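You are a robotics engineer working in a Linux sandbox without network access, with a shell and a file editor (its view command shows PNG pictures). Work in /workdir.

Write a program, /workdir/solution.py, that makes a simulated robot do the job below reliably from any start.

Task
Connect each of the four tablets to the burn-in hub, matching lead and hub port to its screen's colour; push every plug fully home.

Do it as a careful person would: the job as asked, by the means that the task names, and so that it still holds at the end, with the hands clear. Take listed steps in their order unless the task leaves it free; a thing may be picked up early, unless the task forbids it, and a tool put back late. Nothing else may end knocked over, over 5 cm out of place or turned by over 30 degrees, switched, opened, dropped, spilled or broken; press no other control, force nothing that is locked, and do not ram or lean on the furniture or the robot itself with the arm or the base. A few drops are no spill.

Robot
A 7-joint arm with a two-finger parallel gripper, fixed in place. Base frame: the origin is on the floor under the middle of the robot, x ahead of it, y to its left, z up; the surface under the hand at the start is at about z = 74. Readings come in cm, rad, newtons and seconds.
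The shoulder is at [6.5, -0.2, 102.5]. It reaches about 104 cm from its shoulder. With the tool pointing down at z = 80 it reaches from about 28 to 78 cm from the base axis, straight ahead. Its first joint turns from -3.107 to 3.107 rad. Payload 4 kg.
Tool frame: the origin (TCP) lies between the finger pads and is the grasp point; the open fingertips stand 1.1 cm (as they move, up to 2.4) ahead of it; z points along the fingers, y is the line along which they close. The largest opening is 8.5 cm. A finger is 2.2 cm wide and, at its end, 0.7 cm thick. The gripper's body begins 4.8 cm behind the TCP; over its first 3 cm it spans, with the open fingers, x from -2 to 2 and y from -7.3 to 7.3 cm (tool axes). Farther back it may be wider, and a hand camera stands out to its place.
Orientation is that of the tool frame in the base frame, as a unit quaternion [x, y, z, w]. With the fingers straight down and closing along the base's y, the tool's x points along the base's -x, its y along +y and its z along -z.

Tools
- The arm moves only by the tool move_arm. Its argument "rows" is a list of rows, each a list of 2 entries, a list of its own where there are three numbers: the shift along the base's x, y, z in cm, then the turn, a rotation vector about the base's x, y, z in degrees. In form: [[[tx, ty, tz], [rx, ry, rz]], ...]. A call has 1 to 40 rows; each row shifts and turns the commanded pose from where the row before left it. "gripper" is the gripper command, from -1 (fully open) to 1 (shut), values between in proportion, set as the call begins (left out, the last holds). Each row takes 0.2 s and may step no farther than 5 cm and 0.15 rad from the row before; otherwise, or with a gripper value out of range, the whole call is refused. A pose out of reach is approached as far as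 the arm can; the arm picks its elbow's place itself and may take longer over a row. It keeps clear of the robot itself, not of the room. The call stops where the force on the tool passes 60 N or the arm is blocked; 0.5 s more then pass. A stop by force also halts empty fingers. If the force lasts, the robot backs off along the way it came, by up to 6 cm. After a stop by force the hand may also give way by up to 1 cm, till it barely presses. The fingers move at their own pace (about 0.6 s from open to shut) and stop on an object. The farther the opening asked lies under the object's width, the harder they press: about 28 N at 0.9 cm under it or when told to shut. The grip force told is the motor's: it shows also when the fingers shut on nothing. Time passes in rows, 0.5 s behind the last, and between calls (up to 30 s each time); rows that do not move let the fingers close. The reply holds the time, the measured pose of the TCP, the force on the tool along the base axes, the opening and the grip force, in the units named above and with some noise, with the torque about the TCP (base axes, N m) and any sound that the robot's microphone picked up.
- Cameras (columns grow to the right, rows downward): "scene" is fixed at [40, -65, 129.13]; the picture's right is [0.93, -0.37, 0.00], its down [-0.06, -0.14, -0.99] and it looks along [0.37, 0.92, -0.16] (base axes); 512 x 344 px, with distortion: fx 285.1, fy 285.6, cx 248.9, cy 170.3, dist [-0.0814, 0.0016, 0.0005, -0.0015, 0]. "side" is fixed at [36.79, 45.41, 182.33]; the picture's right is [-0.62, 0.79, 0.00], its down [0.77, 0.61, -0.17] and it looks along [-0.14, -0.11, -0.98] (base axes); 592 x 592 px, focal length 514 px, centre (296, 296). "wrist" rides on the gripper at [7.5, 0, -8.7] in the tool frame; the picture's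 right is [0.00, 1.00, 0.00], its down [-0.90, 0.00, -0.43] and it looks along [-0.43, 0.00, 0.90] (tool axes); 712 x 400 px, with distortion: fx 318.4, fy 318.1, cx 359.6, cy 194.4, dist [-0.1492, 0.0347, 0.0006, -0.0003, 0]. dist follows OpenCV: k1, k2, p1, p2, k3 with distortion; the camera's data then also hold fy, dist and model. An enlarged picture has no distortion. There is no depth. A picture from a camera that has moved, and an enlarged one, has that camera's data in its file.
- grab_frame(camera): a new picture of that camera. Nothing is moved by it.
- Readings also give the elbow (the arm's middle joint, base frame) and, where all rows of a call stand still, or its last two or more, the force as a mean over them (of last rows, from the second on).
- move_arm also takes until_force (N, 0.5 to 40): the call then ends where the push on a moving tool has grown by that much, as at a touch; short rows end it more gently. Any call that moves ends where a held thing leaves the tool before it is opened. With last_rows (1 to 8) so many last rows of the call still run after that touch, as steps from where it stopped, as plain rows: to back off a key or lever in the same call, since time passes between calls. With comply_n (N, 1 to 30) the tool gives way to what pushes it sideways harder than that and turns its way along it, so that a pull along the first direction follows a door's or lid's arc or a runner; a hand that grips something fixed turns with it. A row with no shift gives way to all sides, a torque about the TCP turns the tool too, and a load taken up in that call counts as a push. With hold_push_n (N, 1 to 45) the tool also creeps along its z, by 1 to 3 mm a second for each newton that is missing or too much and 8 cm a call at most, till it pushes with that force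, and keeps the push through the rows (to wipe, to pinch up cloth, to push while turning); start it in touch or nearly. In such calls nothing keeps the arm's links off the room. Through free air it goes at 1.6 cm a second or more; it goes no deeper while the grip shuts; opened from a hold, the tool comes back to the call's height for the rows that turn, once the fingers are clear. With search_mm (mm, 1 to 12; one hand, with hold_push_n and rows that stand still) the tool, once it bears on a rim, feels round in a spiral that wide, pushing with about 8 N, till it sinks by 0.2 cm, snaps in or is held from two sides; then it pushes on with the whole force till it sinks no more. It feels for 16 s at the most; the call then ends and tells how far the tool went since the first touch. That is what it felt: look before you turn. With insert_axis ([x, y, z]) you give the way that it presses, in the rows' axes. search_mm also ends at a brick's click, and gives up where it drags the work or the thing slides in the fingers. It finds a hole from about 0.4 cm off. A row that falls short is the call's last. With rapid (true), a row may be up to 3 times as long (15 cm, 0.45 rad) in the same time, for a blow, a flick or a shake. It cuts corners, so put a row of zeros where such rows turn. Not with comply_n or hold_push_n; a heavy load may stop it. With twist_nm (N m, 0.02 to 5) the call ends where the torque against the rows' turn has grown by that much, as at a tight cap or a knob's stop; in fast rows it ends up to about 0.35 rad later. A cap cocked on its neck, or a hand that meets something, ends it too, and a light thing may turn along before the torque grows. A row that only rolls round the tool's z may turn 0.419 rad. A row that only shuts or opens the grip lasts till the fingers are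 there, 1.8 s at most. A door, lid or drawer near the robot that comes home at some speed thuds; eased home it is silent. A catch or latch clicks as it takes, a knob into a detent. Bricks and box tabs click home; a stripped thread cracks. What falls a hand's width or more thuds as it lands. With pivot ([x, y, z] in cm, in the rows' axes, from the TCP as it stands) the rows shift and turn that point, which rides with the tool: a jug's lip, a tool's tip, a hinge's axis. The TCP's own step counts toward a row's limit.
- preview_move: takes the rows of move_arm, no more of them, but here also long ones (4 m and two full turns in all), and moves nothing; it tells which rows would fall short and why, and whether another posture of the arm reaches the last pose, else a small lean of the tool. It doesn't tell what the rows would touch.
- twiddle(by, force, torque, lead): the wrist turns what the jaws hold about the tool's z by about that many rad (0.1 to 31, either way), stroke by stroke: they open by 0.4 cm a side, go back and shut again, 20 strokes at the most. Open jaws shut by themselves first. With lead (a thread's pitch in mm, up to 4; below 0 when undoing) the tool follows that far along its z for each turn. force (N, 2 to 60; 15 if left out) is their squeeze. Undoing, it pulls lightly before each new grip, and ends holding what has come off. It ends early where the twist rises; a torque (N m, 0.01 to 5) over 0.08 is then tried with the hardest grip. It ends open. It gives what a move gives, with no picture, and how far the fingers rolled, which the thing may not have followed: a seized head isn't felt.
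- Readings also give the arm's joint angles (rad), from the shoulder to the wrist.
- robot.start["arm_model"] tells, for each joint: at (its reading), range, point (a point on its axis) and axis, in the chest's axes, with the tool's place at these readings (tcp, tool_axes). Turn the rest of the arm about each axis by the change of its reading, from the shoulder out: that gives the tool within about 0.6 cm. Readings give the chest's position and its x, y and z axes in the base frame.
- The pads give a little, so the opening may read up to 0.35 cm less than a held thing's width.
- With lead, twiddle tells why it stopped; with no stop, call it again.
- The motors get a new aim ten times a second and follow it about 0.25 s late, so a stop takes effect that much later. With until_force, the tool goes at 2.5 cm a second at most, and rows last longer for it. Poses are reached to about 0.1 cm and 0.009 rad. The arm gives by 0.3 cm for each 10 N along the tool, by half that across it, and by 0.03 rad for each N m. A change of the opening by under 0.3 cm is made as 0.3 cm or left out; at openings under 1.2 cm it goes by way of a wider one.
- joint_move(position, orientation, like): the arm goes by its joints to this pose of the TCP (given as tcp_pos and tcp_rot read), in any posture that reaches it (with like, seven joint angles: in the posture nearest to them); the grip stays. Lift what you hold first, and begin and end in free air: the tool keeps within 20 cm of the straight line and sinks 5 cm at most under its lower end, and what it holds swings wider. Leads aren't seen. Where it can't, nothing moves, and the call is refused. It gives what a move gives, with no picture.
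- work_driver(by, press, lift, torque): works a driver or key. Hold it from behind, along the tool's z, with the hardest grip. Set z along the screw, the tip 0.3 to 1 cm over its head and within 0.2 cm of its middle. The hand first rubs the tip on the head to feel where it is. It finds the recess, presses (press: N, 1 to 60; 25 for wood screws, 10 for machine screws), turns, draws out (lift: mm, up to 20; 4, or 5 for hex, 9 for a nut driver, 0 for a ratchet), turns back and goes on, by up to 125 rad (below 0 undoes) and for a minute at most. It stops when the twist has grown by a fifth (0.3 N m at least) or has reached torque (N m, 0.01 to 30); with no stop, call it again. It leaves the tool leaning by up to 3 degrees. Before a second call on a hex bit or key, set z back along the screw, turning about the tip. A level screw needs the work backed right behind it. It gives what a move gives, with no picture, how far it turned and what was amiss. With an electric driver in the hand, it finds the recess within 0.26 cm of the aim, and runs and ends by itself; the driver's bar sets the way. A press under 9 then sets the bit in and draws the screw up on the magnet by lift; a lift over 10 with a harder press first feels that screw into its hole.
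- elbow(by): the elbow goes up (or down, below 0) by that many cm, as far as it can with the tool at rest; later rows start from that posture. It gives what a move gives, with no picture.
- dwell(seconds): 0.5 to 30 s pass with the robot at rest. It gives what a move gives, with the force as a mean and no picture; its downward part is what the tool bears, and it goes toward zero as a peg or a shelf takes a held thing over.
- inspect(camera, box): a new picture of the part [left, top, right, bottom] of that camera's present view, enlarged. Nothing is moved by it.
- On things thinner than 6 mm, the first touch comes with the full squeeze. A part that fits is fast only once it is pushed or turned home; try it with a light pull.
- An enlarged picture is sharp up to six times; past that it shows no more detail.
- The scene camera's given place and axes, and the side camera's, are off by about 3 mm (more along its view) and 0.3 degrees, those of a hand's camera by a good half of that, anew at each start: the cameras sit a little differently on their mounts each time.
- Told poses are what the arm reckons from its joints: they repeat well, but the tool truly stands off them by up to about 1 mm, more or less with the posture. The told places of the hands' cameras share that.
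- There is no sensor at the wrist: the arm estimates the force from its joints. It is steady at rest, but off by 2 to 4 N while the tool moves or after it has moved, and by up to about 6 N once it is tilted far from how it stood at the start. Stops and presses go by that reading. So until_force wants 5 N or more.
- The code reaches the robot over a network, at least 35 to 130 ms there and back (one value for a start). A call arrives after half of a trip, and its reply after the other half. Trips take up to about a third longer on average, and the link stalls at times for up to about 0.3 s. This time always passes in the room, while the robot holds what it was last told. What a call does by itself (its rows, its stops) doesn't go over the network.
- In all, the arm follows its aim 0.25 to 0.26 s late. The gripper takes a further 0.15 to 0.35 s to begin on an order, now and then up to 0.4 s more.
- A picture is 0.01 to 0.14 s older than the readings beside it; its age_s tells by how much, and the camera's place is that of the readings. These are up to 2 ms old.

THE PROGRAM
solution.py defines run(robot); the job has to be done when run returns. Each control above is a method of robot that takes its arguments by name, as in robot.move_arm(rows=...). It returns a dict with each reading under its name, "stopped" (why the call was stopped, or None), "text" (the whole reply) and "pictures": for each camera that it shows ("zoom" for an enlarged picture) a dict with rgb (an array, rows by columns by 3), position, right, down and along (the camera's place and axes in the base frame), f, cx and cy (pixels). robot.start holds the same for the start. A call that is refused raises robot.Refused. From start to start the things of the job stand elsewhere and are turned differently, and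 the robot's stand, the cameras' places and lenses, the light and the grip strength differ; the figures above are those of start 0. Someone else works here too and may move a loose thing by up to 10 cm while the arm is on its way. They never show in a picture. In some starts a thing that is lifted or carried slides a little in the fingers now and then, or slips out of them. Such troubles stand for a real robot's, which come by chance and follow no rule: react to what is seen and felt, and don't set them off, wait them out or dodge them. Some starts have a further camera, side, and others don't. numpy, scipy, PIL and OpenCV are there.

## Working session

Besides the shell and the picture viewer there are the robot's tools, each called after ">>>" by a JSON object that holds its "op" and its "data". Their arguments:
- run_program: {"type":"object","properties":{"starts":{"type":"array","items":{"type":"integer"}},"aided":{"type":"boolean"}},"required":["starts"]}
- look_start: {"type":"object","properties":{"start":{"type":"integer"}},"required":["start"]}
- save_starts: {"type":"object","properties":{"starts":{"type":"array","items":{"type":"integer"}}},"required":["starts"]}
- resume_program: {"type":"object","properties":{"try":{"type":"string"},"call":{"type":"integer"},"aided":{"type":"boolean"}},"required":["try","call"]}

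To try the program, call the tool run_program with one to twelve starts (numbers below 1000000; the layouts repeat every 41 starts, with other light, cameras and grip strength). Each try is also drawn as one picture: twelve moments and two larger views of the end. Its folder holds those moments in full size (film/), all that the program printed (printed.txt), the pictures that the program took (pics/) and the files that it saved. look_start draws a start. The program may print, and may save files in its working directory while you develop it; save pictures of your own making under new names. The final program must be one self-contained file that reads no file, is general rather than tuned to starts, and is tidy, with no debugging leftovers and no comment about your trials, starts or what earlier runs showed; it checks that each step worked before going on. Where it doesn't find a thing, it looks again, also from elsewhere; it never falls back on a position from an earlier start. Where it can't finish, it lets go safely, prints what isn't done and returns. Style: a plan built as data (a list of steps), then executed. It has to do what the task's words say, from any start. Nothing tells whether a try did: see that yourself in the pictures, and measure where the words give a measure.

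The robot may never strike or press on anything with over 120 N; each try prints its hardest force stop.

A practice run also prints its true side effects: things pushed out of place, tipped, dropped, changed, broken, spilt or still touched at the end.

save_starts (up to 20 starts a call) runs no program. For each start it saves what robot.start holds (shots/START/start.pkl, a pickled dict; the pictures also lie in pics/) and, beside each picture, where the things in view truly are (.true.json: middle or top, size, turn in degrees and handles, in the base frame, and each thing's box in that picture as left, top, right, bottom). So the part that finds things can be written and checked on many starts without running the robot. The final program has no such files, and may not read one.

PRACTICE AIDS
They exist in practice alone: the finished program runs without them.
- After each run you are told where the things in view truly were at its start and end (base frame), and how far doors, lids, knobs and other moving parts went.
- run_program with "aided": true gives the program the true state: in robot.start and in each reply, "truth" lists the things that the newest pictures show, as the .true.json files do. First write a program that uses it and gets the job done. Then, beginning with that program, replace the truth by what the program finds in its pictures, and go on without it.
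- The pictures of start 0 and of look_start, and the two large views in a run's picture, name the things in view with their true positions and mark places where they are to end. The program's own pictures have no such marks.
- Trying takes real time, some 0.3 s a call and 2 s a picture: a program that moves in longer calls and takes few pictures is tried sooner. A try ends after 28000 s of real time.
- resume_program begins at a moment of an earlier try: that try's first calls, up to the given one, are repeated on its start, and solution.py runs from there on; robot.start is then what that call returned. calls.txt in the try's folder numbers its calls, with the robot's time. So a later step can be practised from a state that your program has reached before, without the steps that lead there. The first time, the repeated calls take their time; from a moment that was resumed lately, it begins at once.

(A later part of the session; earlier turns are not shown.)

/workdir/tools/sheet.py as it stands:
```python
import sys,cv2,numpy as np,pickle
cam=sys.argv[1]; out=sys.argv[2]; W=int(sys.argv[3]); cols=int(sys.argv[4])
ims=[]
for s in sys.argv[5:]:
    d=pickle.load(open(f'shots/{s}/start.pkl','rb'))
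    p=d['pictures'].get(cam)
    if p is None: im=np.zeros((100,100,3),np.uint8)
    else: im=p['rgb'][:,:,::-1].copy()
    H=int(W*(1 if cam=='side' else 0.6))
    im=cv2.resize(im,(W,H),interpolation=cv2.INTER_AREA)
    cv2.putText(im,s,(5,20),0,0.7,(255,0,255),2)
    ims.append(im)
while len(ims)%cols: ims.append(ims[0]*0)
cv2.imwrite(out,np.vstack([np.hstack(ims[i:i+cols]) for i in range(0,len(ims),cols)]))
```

View /workdir/tmp/side1.png

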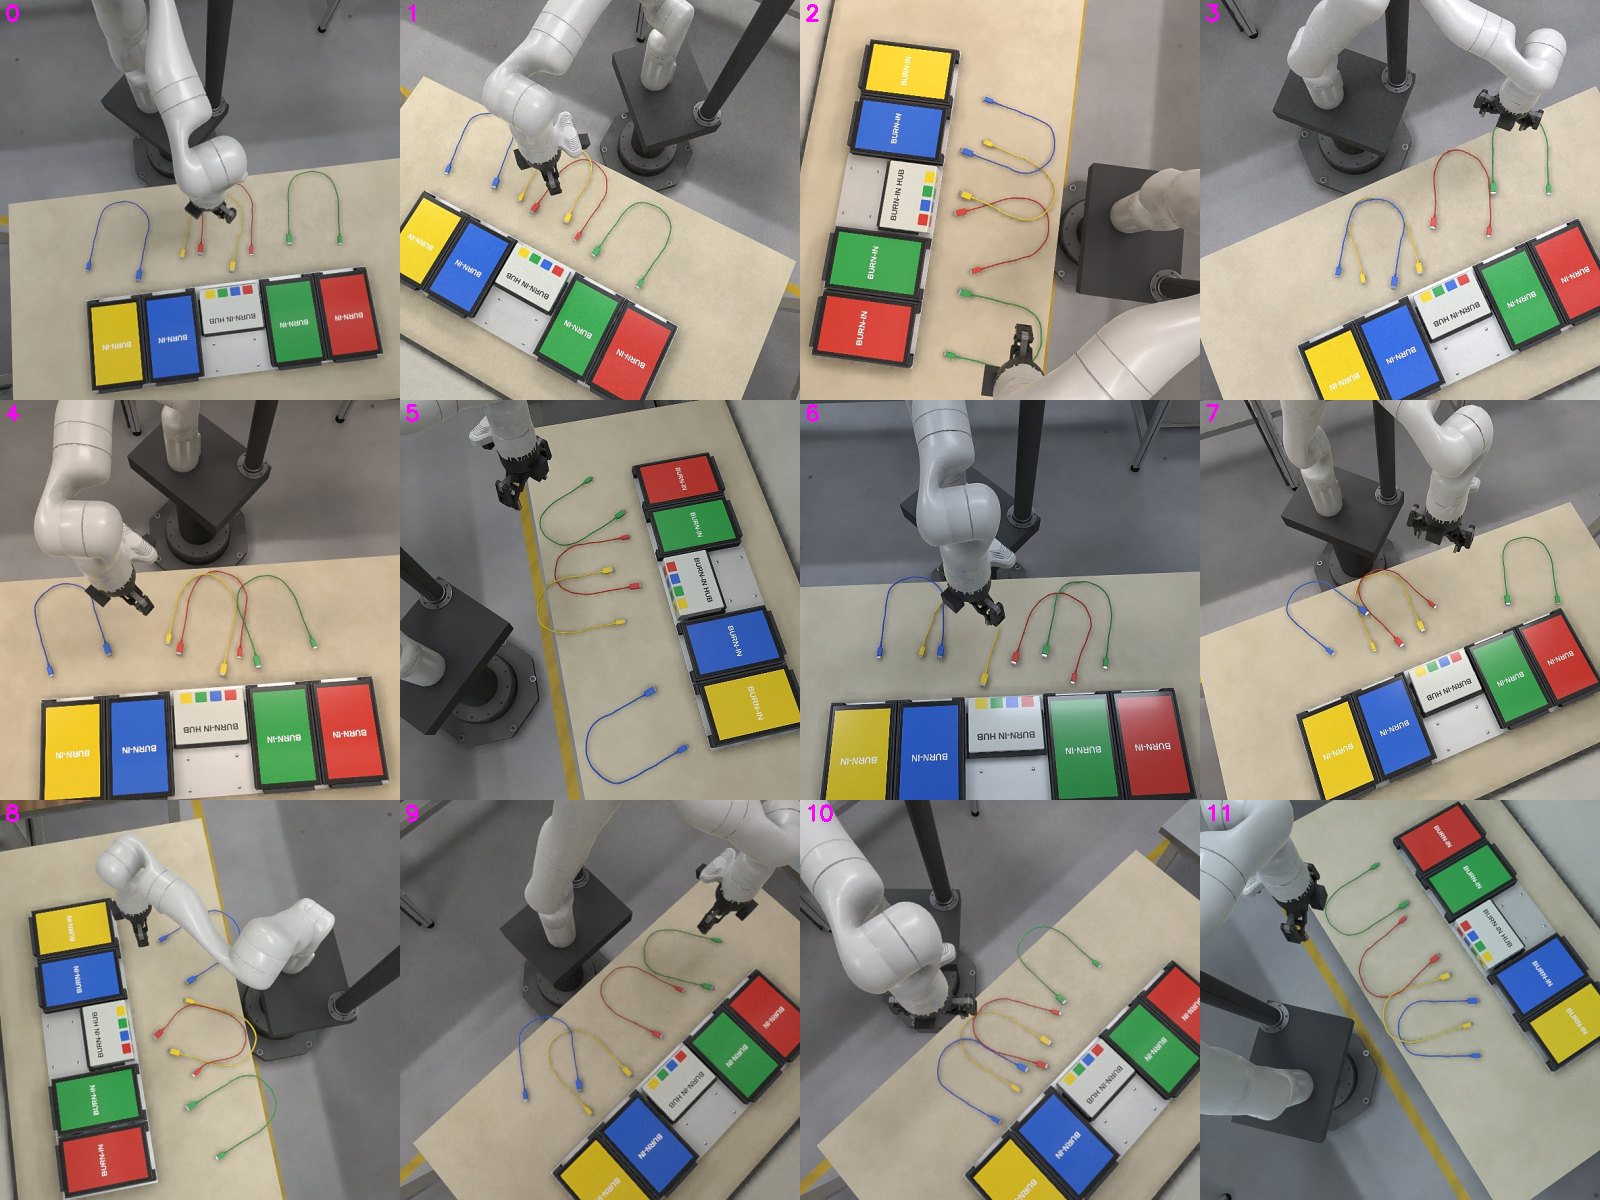

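View /workdir/tmp/wrist1.png

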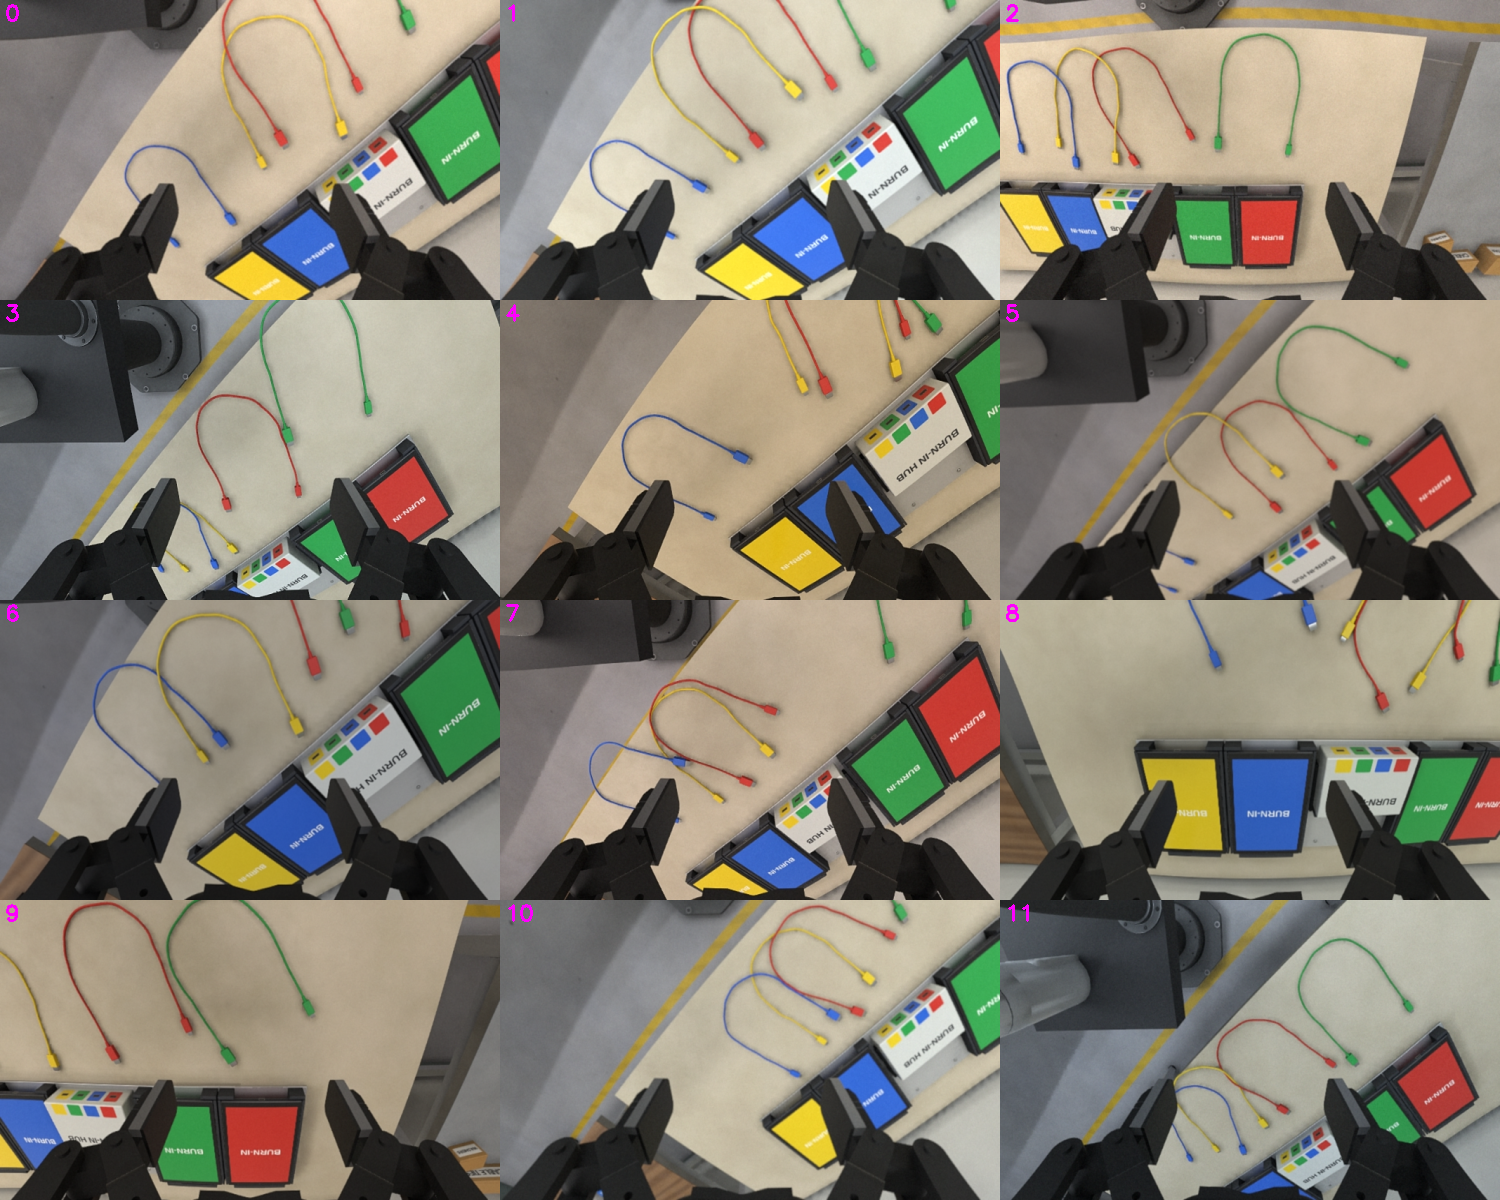

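View /workdir/tmp/scene1.png

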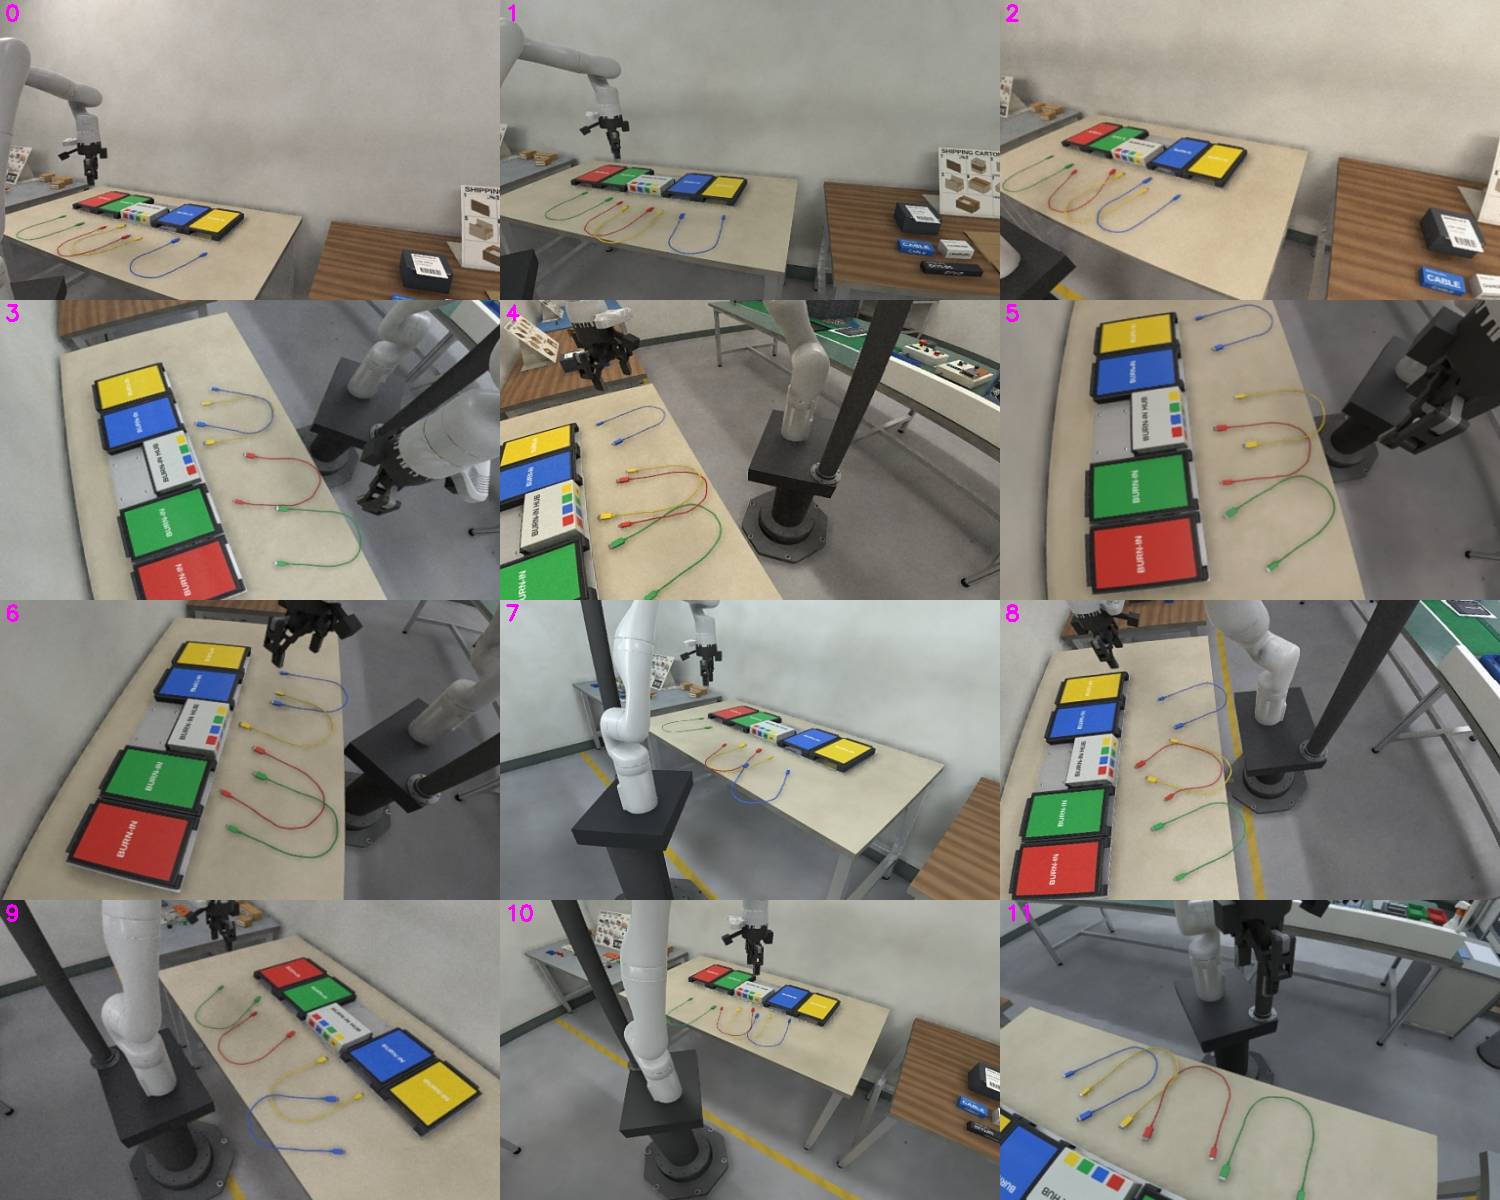

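```bash
cd /workdir; python3 tools/sheet.py side tmp/side2.png 330 5 $(seq 12 26); python3 tools/sheet.py side tmp/side3.png 330 5 $(seq 27 41)
python3 - <<'E'
import pickle,json,glob,numpy as np
names=set()
for s in range(50):
    d=pickle.load(open(f'shots/{s}/start.pkl','rb'))
    T={}
    for f in glob.glob(f'shots/{s}/pics/*.true.json'):
        for t in json.load(open(f))['things']: T[t['name']]=t
    names|=set(T)
    print(s,len(d['pictures']),' '.join(f"{n.split()[0][0]}{n.split()[1][0]}({t['centre'][0]:.0f},{t['centre'][1]:.0f},{t['centre'][2]:.1f},{t['yaw']:.0f},{t['tilt']})" for n,t in T.items() if 'plug' in n or 'tablet' in n))
print(names)
E
```

```text
0 3 wr(34,43,74.4,-58,90) sr(25,56,74.4,-55,90) wg(15,63,74.4,-53,90) sg(6,75,74.4,-53,90) wb(52,34,74.4,-61,90) sb(60,20,74.4,-61,90) wy(32,54,74.4,-64,90) sy(39,40,74.4,-64,90) bs(58,52,77.1,-45,0)
1 3 wr(55,30,74.4,-51,90) sr(45,42,74.4,-51,90) wg(41,48,74.4,-53,90) sg(32,61,74.4,-53,90) wb(64,19,74.4,-34,90) sb(77,11,74.4,-34,90) wy(46,36,74.4,-41,90) sy(58,26,74.4,-41,90) bs(76,42,77.1,-45,0)
2 3 wr(50,5,74.4,-68,90) sr(44,19,74.4,-67,90) wg(46,25,74.4,-96,90) sg(47,41,74.4,-96,90) wb(50,-12,74.4,-104,90) sb(47,-27,74.4,-104,90) wy(49,0,74.5,-104,88) sy(45,-14,74.4,-106,90)
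3 3 wr(30,42,74.4,-78,90) sr(27,57,74.4,-78,90) wg(15,54,74.4,-70,90) sg(10,68,74.4,-70,90) wb(49,37,74.4,-77,90) sb(52,22,74.4,-79,90) wy(44,42,74.4,-57,90) sy(52,29,74.4,-57,90)
4 3 wr(49,37,74.4,-60,90) sr(39,49,74.4,-56,88) wg(38,54,74.4,-36,90) sg(25,62,74.4,-30,90) wb(61,23,74.4,-28,90) sb(75,15,74.4,-28,90) wy(45,49,74.4,-62,90) sy(49,33,74.4,-59,90) bs(73,45,77.1,-45,0) ys(84,34,77.1,-45,0)
5 3 wr(40,50,74.4,-47,90) sr(29,61,74.4,-47,90) wg(24,67,74.4,-19,90) sg(9,72,74.4,-19,90) wb(58,27,74.4,-29,90) sb(72,19,74.4,-29,90) wy(31,49,74.4,-45,90) sy(42,38,74.4,-45,90)
6 3 wr(28,44,74.4,-66,90) sr(22,59,74.4,-66,90) wg(22,49,74.4,-63,90) sg(14,62,74.4,-60,90) wb(40,29,74.4,-52,90) sb(51,18,74.4,-49,90) wy(38,42,74.4,-61,90) sy(43,26,74.4,-59,90) bs(58,45,77.1,-45,0) gs(34,70,77.1,-45,0)
7 3 wr(40,41,74.4,-24,90) sr(25,46,74.4,-19,90) wg(15,66,74.4,-66,90) sg(8,81,74.4,-66,90) wb(36,27,74.5,-14,88) sb(51,23,74.4,-15,90) wy(33,45,74.4,-43,90) sy(44,34,74.4,-43,90)
8 3 wr(49,15,74.4,-55,90) sr(40,28,74.4,-55,90) wg(43,37,74.4,-69,90) sg(38,52,74.4,-69,90) wb(37,1,74.4,-67,90) sb(43,-13,74.4,-67,90) wy(46,21,74.4,-116,90) sy(39,7,74.4,-116,90) bs(68,-4,77.1,-90,0) ys(68,-20,77.1,-90,0)
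9 3 wr(50,-1,74.4,-71,90) sr(44,14,74.4,-71,90) wg(50,21,74.4,-58,90) sg(42,34,74.4,-58,90) wb(44,-28,74.4,-123,90) sb(36,-41,74.4,-123,90) wy(51,-15,74.4,-90,90) sy(51,-31,74.4,-90,90) rs(68,26,77.1,-90,0) gs(68,10,77.1,-90,0)
10 3 wr(46,47,74.4,-17,90) sr(31,51,74.4,-16,90) wg(27,53,74.4,-44,90) sg(16,64,74.4,-44,90) wb(47,42,74.4,-27,90) sb(60,34,74.4,-27,90) wy(39,48,74.4,-32,90) sy(52,40,74.4,-32,90)
11 3 wr(36,45,74.4,-35,90) sr(24,54,74.4,-34,90) wg(23,59,74.4,-42,90) sg(12,70,74.4,-42,90) wb(49,34,74.4,-77,90) sb(53,19,74.4,-77,90) wy(40,40,74.4,-57,90) sy(49,27,74.4,-61,90)
12 3 wr(43,33,74.4,-56,90) sr(32,44,74.4,-45,90) wg(16,56,74.4,-54,90) sg(6,68,74.4,-54,90) wb(48,16,74.4,-29,90) sb(62,9,74.4,-29,90) wy(38,42,74.4,-64,90) sy(45,28,74.4,-63,90) bs(62,42,77.1,-45,0) ys(73,30,77.1,-45,0)
13 3 wr(48,17,74.4,-115,90) sr(55,31,74.4,-116,90) wg(41,24,74.5,-111,89) sg(45,39,74.4,-109,90) wb(53,-13,74.4,-93,90) sb(53,-29,74.4,-93,90) wy(56,15,74.4,-111,90) sy(51,0,74.4,-111,90) gs(73,30,77.1,-90,0) rs(73,46,77.1,-90,0)
14 3 wr(41,43,74.4,-38,90) sr(28,52,74.4,-38,90) wg(20,53,74.4,-57,90) sg(11,66,74.4,-57,90) wb(58,30,74.4,-62,90) sb(65,16,74.4,-62,90) wy(37,50,74.4,-44,90) sy(48,39,74.4,-44,90)
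15 3 wr(47,32,74.4,-11,90) sr(32,35,74.4,-11,90) wg(21,52,74.4,-69,90) sg(16,66,74.4,-69,90) wb(54,20,74.4,-37,90) sb(66,11,74.4,-37,90) wy(43,35,74.4,-29,90) sy(57,27,74.4,-29,90) bs(69,42,77.1,-45,0) ys(80,30,77.1,-45,0)
16 3 wr(32,46,74.4,-43,90) sr(20,57,74.4,-43,90) wg(9,53,74.4,-81,90) sg(7,69,74.4,-81,90) wb(42,37,74.4,-55,90) sb(51,24,74.4,-55,90) wy(21,46,74.4,-44,90) sy(32,35,74.4,-44,90) gs(34,70,77.1,-45,0) bs(58,45,77.1,-45,0)
17 3 wr(41,35,74.4,-31,90) sr(26,41,74.4,-25,90) wg(17,50,74.4,-39,90) sg(5,59,74.4,-39,90) wb(44,30,74.4,-50,90) sb(58,21,74.4,-40,90) wy(39,41,74.4,-52,90) sy(48,29,74.4,-53,90)
18 3 wr(46,38,74.4,-38,90) sr(33,48,74.4,-38,90) wg(26,50,74.4,-53,90) sg(17,63,74.4,-53,90) wb(64,23,74.4,-44,90) sb(75,12,74.4,-44,90) wy(40,30,74.4,-11,90) sy(55,27,74.4,-11,90)
19 3 wr(44,36,74.4,-37,90) sr(31,45,74.4,-37,90) wg(19,61,74.4,-49,90) sg(9,72,74.4,-49,90) wb(44,26,74.5,-37,88) sb(56,17,74.4,-37,90) wy(43,44,74.4,-59,90) sy(51,30,74.4,-59,90) ys(77,34,77.1,-45,0) bs(66,45,77.1,-45,0)
20 3 wr(27,40,74.4,-65,90) sr(20,54,74.4,-62,90) wg(13,47,74.4,-44,90) sg(2,59,74.4,-47,90) wb(48,25,74.4,-38,90) sb(60,16,74.4,-38,90) wy(30,48,74.4,-58,90) sy(38,35,74.4,-58,90)
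21 3 wr(50,8,74.4,-61,90) sr(43,22,74.4,-61,90) wg(51,14,74.4,-76,90) sg(47,29,74.4,-76,90) wb(52,-21,74.4,-102,90) sb(49,-36,74.4,-102,90) wy(42,11,74.4,-51,90) sy(52,-1,74.4,-51,90) bs(68,-14,77.1,-90,0) ys(68,-30,77.1,-90,0)
22 3 wr(50,32,74.4,-47,90) sr(40,44,74.4,-47,90) wg(28,55,74.4,-58,90) sg(20,68,74.4,-58,90) wb(60,21,74.4,-33,90) sb(73,12,74.4,-33,90) wy(46,48,74.4,-59,90) sy(54,35,74.4,-59,90)
23 3 wr(32,42,74.4,-45,90) sr(22,55,74.4,-51,90) wg(18,67,74.4,-10,90) sg(3,70,74.4,-10,90) wb(47,31,74.4,-57,90) sb(56,18,74.4,-57,90) wy(32,49,74.4,-34,90) sy(45,42,74.4,-36,90)
24 3 wr(38,53,74.4,-46,90) sr(28,64,74.4,-46,90) wg(25,54,74.5,-74,90) sg(21,69,74.4,-75,90) wb(50,41,74.4,-60,90) sb(56,27,74.4,-63,90) wy(43,49,74.4,-39,90) sy(55,39,74.4,-40,90)
25 3 wr(46,29,74.4,-41,90) sr(35,40,74.4,-45,90) wg(22,42,74.4,-59,90) sg(14,56,74.4,-58,90) wb(56,31,74.4,-46,90) sb(67,20,74.4,-47,90) wy(43,31,74.4,-25,90) sy(57,26,74.4,-20,90) gs(48,63,77.1,-45,0)
26 3 wr(46,24,74.4,-41,90) sr(35,35,74.4,-43,90) wg(22,42,74.4,-23,90) sg(7,49,74.4,-24,89) wb(42,14,74.5,-25,88) sb(56,8,74.4,-25,90) wy(42,29,74.4,-27,90) sy(56,23,74.4,-26,90) gs(44,59,77.1,-45,0) rs(33,71,77.1,-45,0)
27 3 wr(40,35,74.4,-76,90) sr(36,50,74.4,-76,90) wg(19,54,74.4,-39,90) sg(7,64,74.4,-39,90) wb(45,17,74.4,-12,90) sb(60,14,74.4,-12,90) wy(42,41,74.4,-75,90) sy(46,26,74.4,-75,90)
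28 3 wr(39,36,74.4,-61,90) sr(31,49,74.4,-61,90) wg(22,52,74.4,-68,90) sg(16,67,74.4,-68,90) wb(61,20,74.4,-43,90) sb(72,10,74.4,-43,90) wy(46,35,74.4,-42,90) sy(58,25,74.4,-42,90)
29 3 wr(42,-2,74.4,-91,90) sr(43,14,74.4,-91,90) wg(42,22,74.4,-114,90) sg(48,36,74.4,-113,90) wb(40,-7,74.4,-91,90) sb(39,-22,74.4,-91,90) wy(50,16,74.4,-117,90) sy(42,2,74.4,-117,90) bs(68,-10,77.1,-90,0)
30 3 wr(43,50,74.4,-26,90) sr(29,56,74.4,-26,90) wg(26,59,74.4,-53,90) sg(17,71,74.4,-53,90) wb(50,27,74.4,-70,90) sb(55,13,74.4,-69,88) wy(36,47,74.4,-48,90) sy(46,35,74.4,-48,90)
31 3 wr(39,39,74.4,-51,90) sr(29,51,74.4,-51,90) wg(21,56,74.4,-37,90) sg(8,65,74.4,-37,90) wb(44,25,74.4,-67,90) sb(50,11,74.4,-70,90) wy(42,32,74.4,-54,90) sy(51,20,74.4,-57,90)
32 3 wr(41,43,74.4,-26,90) sr(27,49,74.4,-26,90) wg(24,57,74.4,-27,90) sg(10,64,74.4,-27,90) wb(54,31,74.4,-77,90) sb(57,16,74.4,-79,90) wy(36,45,74.4,-31,90) sy(49,37,74.4,-31,90)
33 3 wr(51,-1,74.4,-83,90) sr(50,14,74.4,-83,90) wg(37,9,74.5,-97,88) sg(40,24,74.4,-99,90) wb(42,-16,74.4,-79,90) sb(45,-32,74.4,-79,90) wy(46,3,74.4,-77,90) sy(51,-12,74.4,-75,90) gs(68,16,77.1,-90,0) rs(68,32,77.1,-90,0)
34 3 wr(35,39,74.4,-64,90) sr(28,53,74.4,-64,90) wg(23,44,74.4,-66,90) sg(18,59,74.4,-71,90) wb(44,31,74.4,-41,90) sb(54,20,74.4,-46,90) wy(40,36,74.4,-26,90) sy(56,32,74.4,-22,90)
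35 3 wr(28,46,74.5,-68,87) sr(21,60,74.4,-66,90) wg(12,67,74.4,-10,90) sg(-3,73,74.4,-13,90) wb(45,33,74.4,-46,90) sb(56,22,74.4,-46,90) wy(32,55,74.4,-45,90) sy(44,45,74.4,-41,90)
36 3 wr(35,38,74.4,-63,90) sr(28,51,74.4,-63,90) wg(10,54,74.4,-73,90) sg(6,69,74.4,-73,90) wb(42,38,74.4,-47,90) sb(53,26,74.4,-47,90) wy(40,45,74.4,-39,90) sy(52,35,74.4,-39,90)
37 3 wr(51,10,74.4,-66,90) sr(44,24,74.4,-66,90) wg(33,19,74.5,-114,88) sg(40,33,74.4,-114,90) wb(40,-14,74.4,-67,90) sb(46,-28,74.4,-67,90) wy(49,18,74.4,-102,90) sy(46,3,74.4,-102,90) gs(68,26,77.1,-90,0) rs(68,42,77.1,-90,0)
38 3 wr(46,6,74.4,-107,90) sr(50,21,74.4,-107,90) wg(52,29,74.4,-80,90) sg(49,44,74.4,-80,90) wb(52,-2,74.4,-101,90) sb(49,-17,74.4,-101,90) wy(56,6,74.4,-111,90) sy(51,-8,74.4,-111,90) bs(73,-4,77.1,-90,0)
39 3 wr(41,25,74.5,-72,87) sr(36,40,74.4,-73,90) wg(17,51,74.4,-47,90) sg(7,62,74.4,-47,90) wb(54,13,74.4,-22,90) sb(68,7,74.4,-22,90) wy(40,30,74.4,-29,90) sy(53,23,74.4,-29,90)
40 3 wr(50,8,74.4,-87,90) sr(49,23,74.4,-87,90) wg(45,30,74.4,-107,90) sg(50,45,74.4,-107,90) wb(45,-22,74.4,-121,90) sb(38,-36,74.4,-121,90) wy(51,-0,74.4,-87,90) sy(50,-16,74.4,-88,90) gs(68,20,77.1,-90,0) rs(68,36,77.1,-90,0)
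41 3 wr(34,43,74.4,-58,90) sr(25,56,74.4,-55,90) wg(15,63,74.4,-53,90) sg(6,75,74.4,-53,90) wb(52,34,74.4,-61,90) sb(60,20,74.4,-61,90) wy(32,54,74.4,-64,90) sy(39,40,74.4,-64,90)
42 3 wr(55,30,74.4,-51,90) sr(45,42,74.4,-51,90) wg(41,48,74.4,-53,90) sg(32,61,74.4,-53,90) wb(64,19,74.4,-34,90) sb(77,11,74.4,-34,90) wy(46,36,74.4,-41,90) sy(58,26,74.4,-41,90)
43 3 wr(50,5,74.4,-68,90) sr(44,19,74.4,-67,90) wg(46,25,74.4,-96,90) sg(47,41,74.4,-96,90) wb(50,-12,74.4,-104,90) sb(47,-27,74.4,-104,90) wy(49,0,74.5,-104,88) sy(45,-14,74.4,-106,90) bs(68,-14,77.1,-90,0)
44 3 wr(30,42,74.4,-78,90) sr(27,57,74.4,-78,90) wg(15,54,74.4,-70,90) sg(10,68,74.4,-70,90) wb(49,37,74.4,-77,90) sb(52,22,74.4,-79,90) wy(44,42,74.4,-57,90) sy(52,29,74.4,-57,90)
45 3 wr(49,37,74.4,-60,90) sr(39,49,74.4,-56,88) wg(38,54,74.4,-36,90) sg(25,62,74.4,-30,90) wb(61,23,74.4,-28,90) sb(75,15,74.4,-28,90) wy(45,49,74.4,-62,90) sy(49,33,74.4,-59,90)
46 3 wr(40,50,74.4,-47,90) sr(29,61,74.4,-47,90) wg(24,67,74.4,-19,90) sg(9,72,74.4,-19,90) wb(58,27,74.4,-29,90) sb(72,19,74.4,-29,90) wy(31,49,74.4,-45,90) sy(42,38,74.4,-45,90)
47 3 wr(28,44,74.4,-66,90) sr(22,59,74.4,-66,90) wg(22,49,74.4,-63,90) sg(14,62,74.4,-60,90) wb(40,29,74.4,-52,90) sb(51,18,74.4,-49,90) wy(38,42,74.4,-61,90) sy(43,26,74.4,-59,90)
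48 3 wr(40,41,74.4,-24,90) sr(25,46,74.4,-19,90) wg(15,66,74.4,-66,90) sg(8,81,74.4,-66,90) wb(36,27,74.5,-14,88) sb(51,23,74.4,-15,90) wy(33,45,74.4,-43,90) sy(44,34,74.4,-42,90) ys(73,37,77.1,-45,0) bs(62,49,77.1,-45,0)
49 3 wr(49,15,74.4,-55,90) sr(40,28,74.4,-55,90) wg(43,37,74.4,-69,90) sg(38,52,74.4,-69,90) wb(37,1,74.4,-67,90) sb(43,-13,74.4,-67,90) wy(46,21,74.4,-116,90) sy(39,7,74.4,-116,90) bs(68,-4,77.1,-90,0) gs(68,30,77.1,-90,0)
{'blue lead', 'wide blue plug', 'red screen tablet', 'small blue plug', 'yellow screen tablet', 'wide red plug', 'red lead', 'blue screen tablet', 'wide yellow plug', 'green screen tablet', 'small green plug', 'small yellow plug', 'burn-in hub', 'yellow lead', 'small red plug', 'wide green plug', 'green lead'}
```

View /workdir/tmp/side2.png

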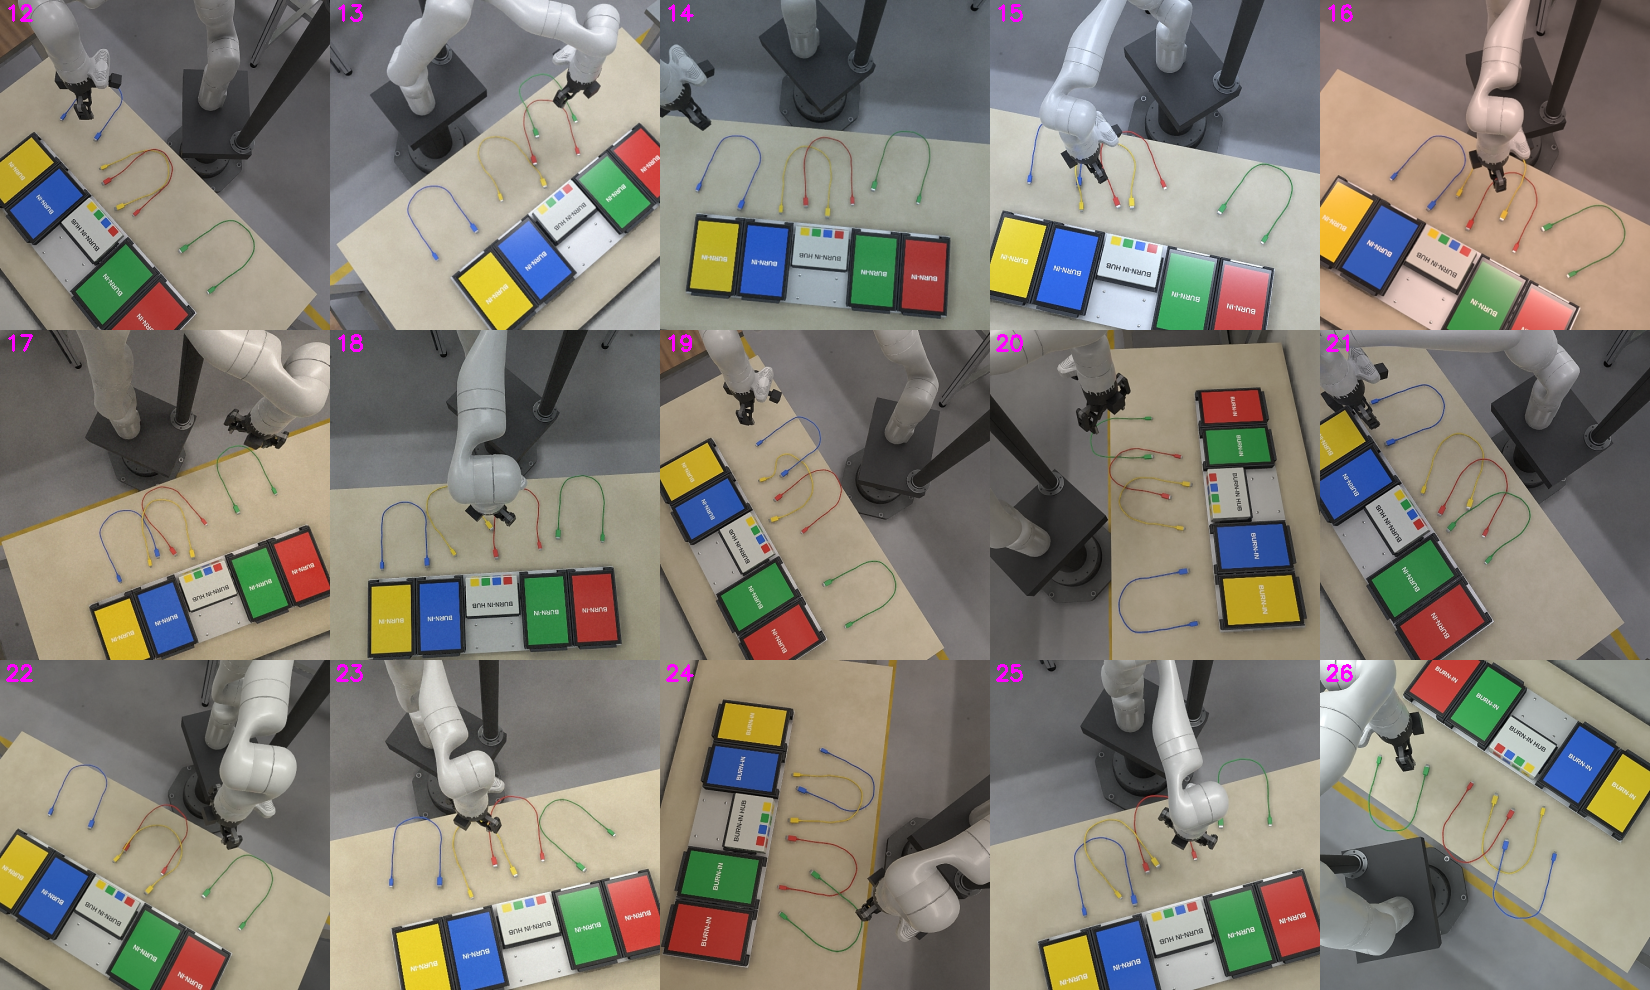

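View /workdir/tmp/side3.png

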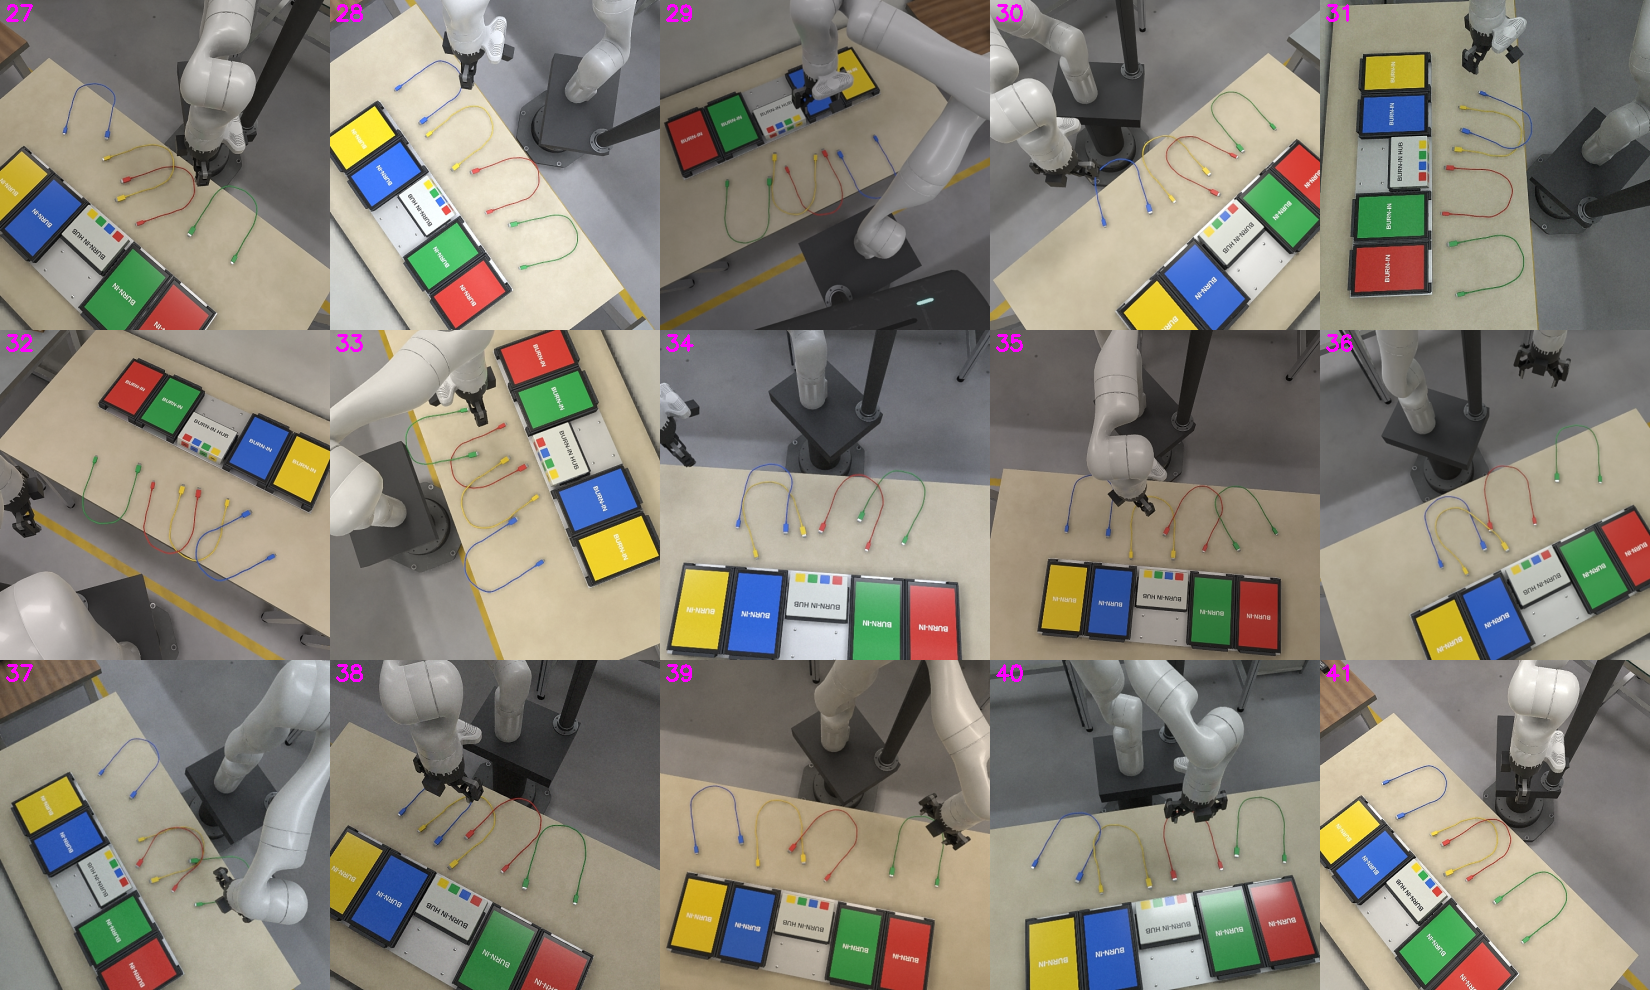

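```bash
cd /workdir; cat > tools/xbase.py <<'E'
import time, pickle, numpy as np, cv2
from scipy.spatial.transform import Rotation as Rot
def frame(yaw, pitch=0.0):
    """fingers down, camera behind; pitch>0 tips the fingers forward"""
    R0=np.array([[-1,0,0],[0,1,0],[0,0,-1.]])
    return Rot.from_euler('z',yaw).as_matrix()@Rot.from_euler('y',-pitch).as_matrix()@R0
class Arm:
    def __init__(s,robot):
        s.r=robot; s.last=robot.start
        s.p=np.array(robot.start['tcp_pos'],float); s.R=Rot.from_quat(robot.start['tcp_rot']).as_matrix(); s.n=0
    def go(s,p,R=None,step=4.0,still=0,**kw):
        p=np.array(p,float); R=s.R if R is None else R
        d=p-s.p; w=Rot.from_matrix(R@s.R.T).as_rotvec()
        n=max(1,int(np.ceil(max(np.linalg.norm(d)/step,np.linalg.norm(w)/0.13))))
        rows=[[list(map(float,d/n)),list(map(float,np.degrees(w)/n))]]*n+[[[0,0,0],[0,0,0]]]*still
        t=time.time()
        o=s.r.move_arm(rows=rows,**kw); s.last=o
        s.p=p; s.R=R
        Rm=Rot.from_quat(o['tcp_rot']).as_matrix()
        print('go',np.round(p,2),'err',np.round(np.array(o['tcp_pos'])-p,2),np.round(Rot.from_matrix(Rm@R.T).as_rotvec(),4),'F',o['wrist_force'],'T',o['wrist_torque'],'gap',o['finger_gap'],o['finger_force'],o['stopped'],'t',o['t'],round(time.time()-t,1),list(o.get('pictures',{})))
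        if o['stopped']:
            print(o['text']); s.p=np.array(o['tcp_pos'],float)
        return o
    def save(s,name,o):
        pickle.dump({k:({c:dict(p) for c,p in v.items()} if k=='pictures' else v) for k,v in o.items()},open(name+'.pkl','wb'))
E
cat > tmp/x1.py <<'E'
def run(robot):
    a=Arm(robot)
    T={t['name']:t for t in robot.start['truth']}
    print(T)
    h=T['burn-in hub']; yaw=np.radians(h['yaw']+90)
    d=np.array([np.cos(yaw),np.sin(yaw),0]); l=np.array([-d[1],d[0],0]); up=np.array([0,0,1.])
    f=np.array(h['centre'])-6*d
    o=a.go(f-8*d+up*15,frame(yaw)); print(o['text']); print(o.keys()); a.save('a0',o)
    t=time.time(); o=robot.grab_frame(camera='wrist'); print(o['text'],time.time()-t); a.save('a1',o)
    o=a.go(f-4*d+up*3,frame(yaw,0.5)); 
    o=robot.grab_frame(camera='wrist'); a.save('a2',o)
    t=time.time(); o=robot.inspect(camera='wrist',box=[236,100,476,260]); print(o['text'],time.time()-t); a.save('a3',o)
    print({k:(v if k!='rgb' else v.shape) for k,v in o['pictures']['zoom'].items()})
    o=a.go(f-4*d+up*3-17.5*l,frame(yaw,0.5)); 
    o=robot.grab_frame(camera='wrist'); a.save('a4',o)
    o=robot.inspect(camera='wrist',box=[296,140,416,230]); a.save('a5',o)
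    for n in ['wide blue plug','small blue plug']:
        t=T[n]; y=np.radians(t['yaw']+90)
        o=a.go(np.array(t['centre'])+up*8,frame(y))
        o=a.go(np.array(t['centre'])+up*4,frame(y))
        o=robot.grab_frame(camera='wrist'); a.save('b'+n[0],o)
        o=robot.inspect(camera='wrist',box=[296,140,426,270]); a.save('bz'+n[0],o)
        o=a.go(np.array(t['centre'])+up*8,frame(y))
E
cat tools/xbase.py tmp/x1.py > solution.py
```

```text
(no output)
```

>>> {"op": "run_program", "data": {"starts": [0], "aided": true}}

```text
start 0: the program ran to its end; ended at 13 s after 18 calls; force stops 0; side effects: none; picture: runs/005_start0/film.png
truly, at the start (base frame, cm): red lead middle [18.6, 41.7, 74.3]; wide red plug middle [34.4, 43.4, 74.4], turned -58.0 degrees; small red plug middle [25.1, 55.9, 74.4], turned -55.0 degrees; green lead middle [-0.6, 61.0, 74.2]; wide green plug middle [15.0, 63.0, 74.4], turned -53.0 degrees; small green plug middle [5.6, 75.4, 74.4], turned -53.0 degrees; blue lead middle [43.8, 20.1, 74.2]; wide blue plug middle [52.1, 33.5, 74.4], turned -61.0 degrees; small blue plug middle [59.6, 19.8, 74.4], turned -61.0 degrees; yellow lead middle [23.4, 41.2, 74.2]; wide yellow plug middle [32.5, 54.2, 74.4], turned -64.0 degrees; small yellow plug middle [38.9, 39.9, 74.4], turned -64.0 degrees; burn-in hub middle [42.0, 60.5, 77.1], turned -45.0 degrees; blue screen tablet middle [58.5, 52.2, 77.1], turned -45.0 degrees
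truly, at the end (base frame, cm): red lead middle [18.6, 41.7, 74.3]; wide red plug middle [34.4, 43.4, 74.4], turned -58.0 degrees; small red plug middle [25.1, 55.9, 74.4], turned -55.0 degrees; green lead middle [-0.6, 61.0, 74.2]; wide green plug middle [15.0, 63.0, 74.4], turned -53.0 degrees; small green plug middle [5.6, 75.4, 74.4], turned -53.0 degrees; blue lead middle [43.8, 20.1, 74.2]; wide blue plug middle [52.1, 33.5, 74.4], turned -61.0 degrees; small blue plug middle [59.6, 19.8, 74.4], turned -61.0 degrees; yellow lead middle [23.4, 41.2, 74.2]; wide yellow plug middle [32.5, 54.2, 74.4], turned -64.0 degrees; small yellow plug middle [38.9, 39.9, 74.4], turned -64.0 degrees; yellow screen tablet middle [69.8, 40.9, 77.1], turned -45.0 degrees; blue screen tablet middle [58.5, 52.2, 77.1], turned -45.0 degrees; burn-in hub middle [42.0, 60.5, 77.1], turned -45.0 degrees
0, 'tilt': 0, 'foot_top_z': [74.6, 79.6]}, 'blue screen tablet': {'name': 'blue screen tablet', 'centre': [58.5, 52.2, 77.1], 'size': [14.6, 23.6, 1.0], 'yaw': -45.0, 'tilt': 0, 'foot_top_z': [76.6, 77.6]}}
go [32.1 50.6 92.1] err [-0.   -0.01 -0.09] [-0.0008  0.0018  0.0023] F [1.3, 1.4, 0.2] T [-0.2, 0.01, -0.12] gap 8.52 0.0 None t 2.0 0.9 []
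t: 2.0
tcp_pos: [32.1, 50.59, 92.01]
tcp_rot: [-0.384, 0.924, 0.0, -0.001]
wrist_force: [1.3, 1.4, 0.2]
wrist_torque: [-0.2, 0.01, -0.12]
finger_gap: 8.52
finger_force: 0.0
joint angles: [1.009, 0.724, -0.159, 1.218, 0.11, 1.208, 2.761]
elbow: [21.3, 23.22, 134.09]
joints allow a turn about the tool's z of: [6.283, -0.698]
chest position: [0.01, 0.01, 102.47]
chest axes: [[1.0, 0.0, 0.0], [0.0, 1.0, 0.0], [0.0, 0.0, 1.0]]
dict_keys(['stopped', 'text', 't', 'tcp_pos', 'tcp_rot', 'wrist_force', 'wrist_torque', 'finger_gap', 'finger_force', 'joint angles', 'elbow', "joints allow a turn about the tool's z of", 'chest position', 'chest axes', 'truth', 'pictures'])
taken 0.6958003044128418
go [34.93 53.43 80.1 ] err [-0.02  0.03  0.07] [-0.0037  0.0001 -0.0009] F [1.0, 0.0, 0.3] T [0.06, 0.03, -0.06] gap 8.52 0.0 None t 3.8 0.8 []
2.40 times; it has an f, cx and cy of its own 0.4697561264038086
{'position': array([27.31, 45.77, 84.07]), 'right': array([-0.7073,  0.7069, -0.0008]), 'down': array([0.4136, 0.4148, 0.8105]), 'along': array([ 0.5732,  0.573 , -0.5858]), 'f': 764.4, 'cx': 365.0, 'cy': 235.3, 'age_s': 0.016, 'rgb': (398, 712, 3)}
go [47.3  41.05 80.1 ] err [-0.08  0.04  0.01] [-0.0004  0.001   0.0025] F [1.5, 1.4, -0.7] T [-0.2, 0.13, -0.11] gap 8.52 0.0 None t 5.6 0.8 []
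go [52.1 33.5 82.4] err [-0.08  0.05  0.  ] [ 0.0043  0.0073 -0.0007] F [0.8, 1.2, -0.1] T [-0.08, 0.22, -0.04] gap 8.52 0.0 None t 7.5 0.9 []
go [52.1 33.5 78.4] err [0.04 0.07 0.03] [ 0.0039  0.001  -0.0007] F [0.2, 3.1, 0.4] T [-0.43, 0.0, -0.13] gap 8.52 0.1 None t 8.3 0.4 []
go [52.1 33.5 82.4] err [-0.03 -0.04 -0.06] [ 0.0019  0.0005 -0.0007] F [-0.2, 2.2, -0.2] T [-0.22, -0.1, 0.05] gap 8.52 0.1 None t 9.2 0.4 []
go [59.6 19.8 82.4] err [-0.01  0.05 -0.03] [ 0.0048  0.0054 -0.0007] F [0.1, 1.1, -0.1] T [-0.16, -0.01, 0.05] gap 8.52 0.1 None t 10.6 0.7 []
go [59.6 19.8 78.4] err [-0.01  0.08 -0.05] [ 0.0014  0.0024 -0.0007] F [1.0, 1.5, -0.3] T [-0.22, 0.0, -0.11] gap 8.52 0.0 None t 11.4 0.6 []
go [59.6 19.8 82.4] err [ 0.01  0.06 -0.01] [ 0.0019  0.0005 -0.0007] F [0.8, 1.4, -0.9] T [-0.03, 0.01, -0.01] gap 8.52 0.1 None t 12.6 0.5 []
```

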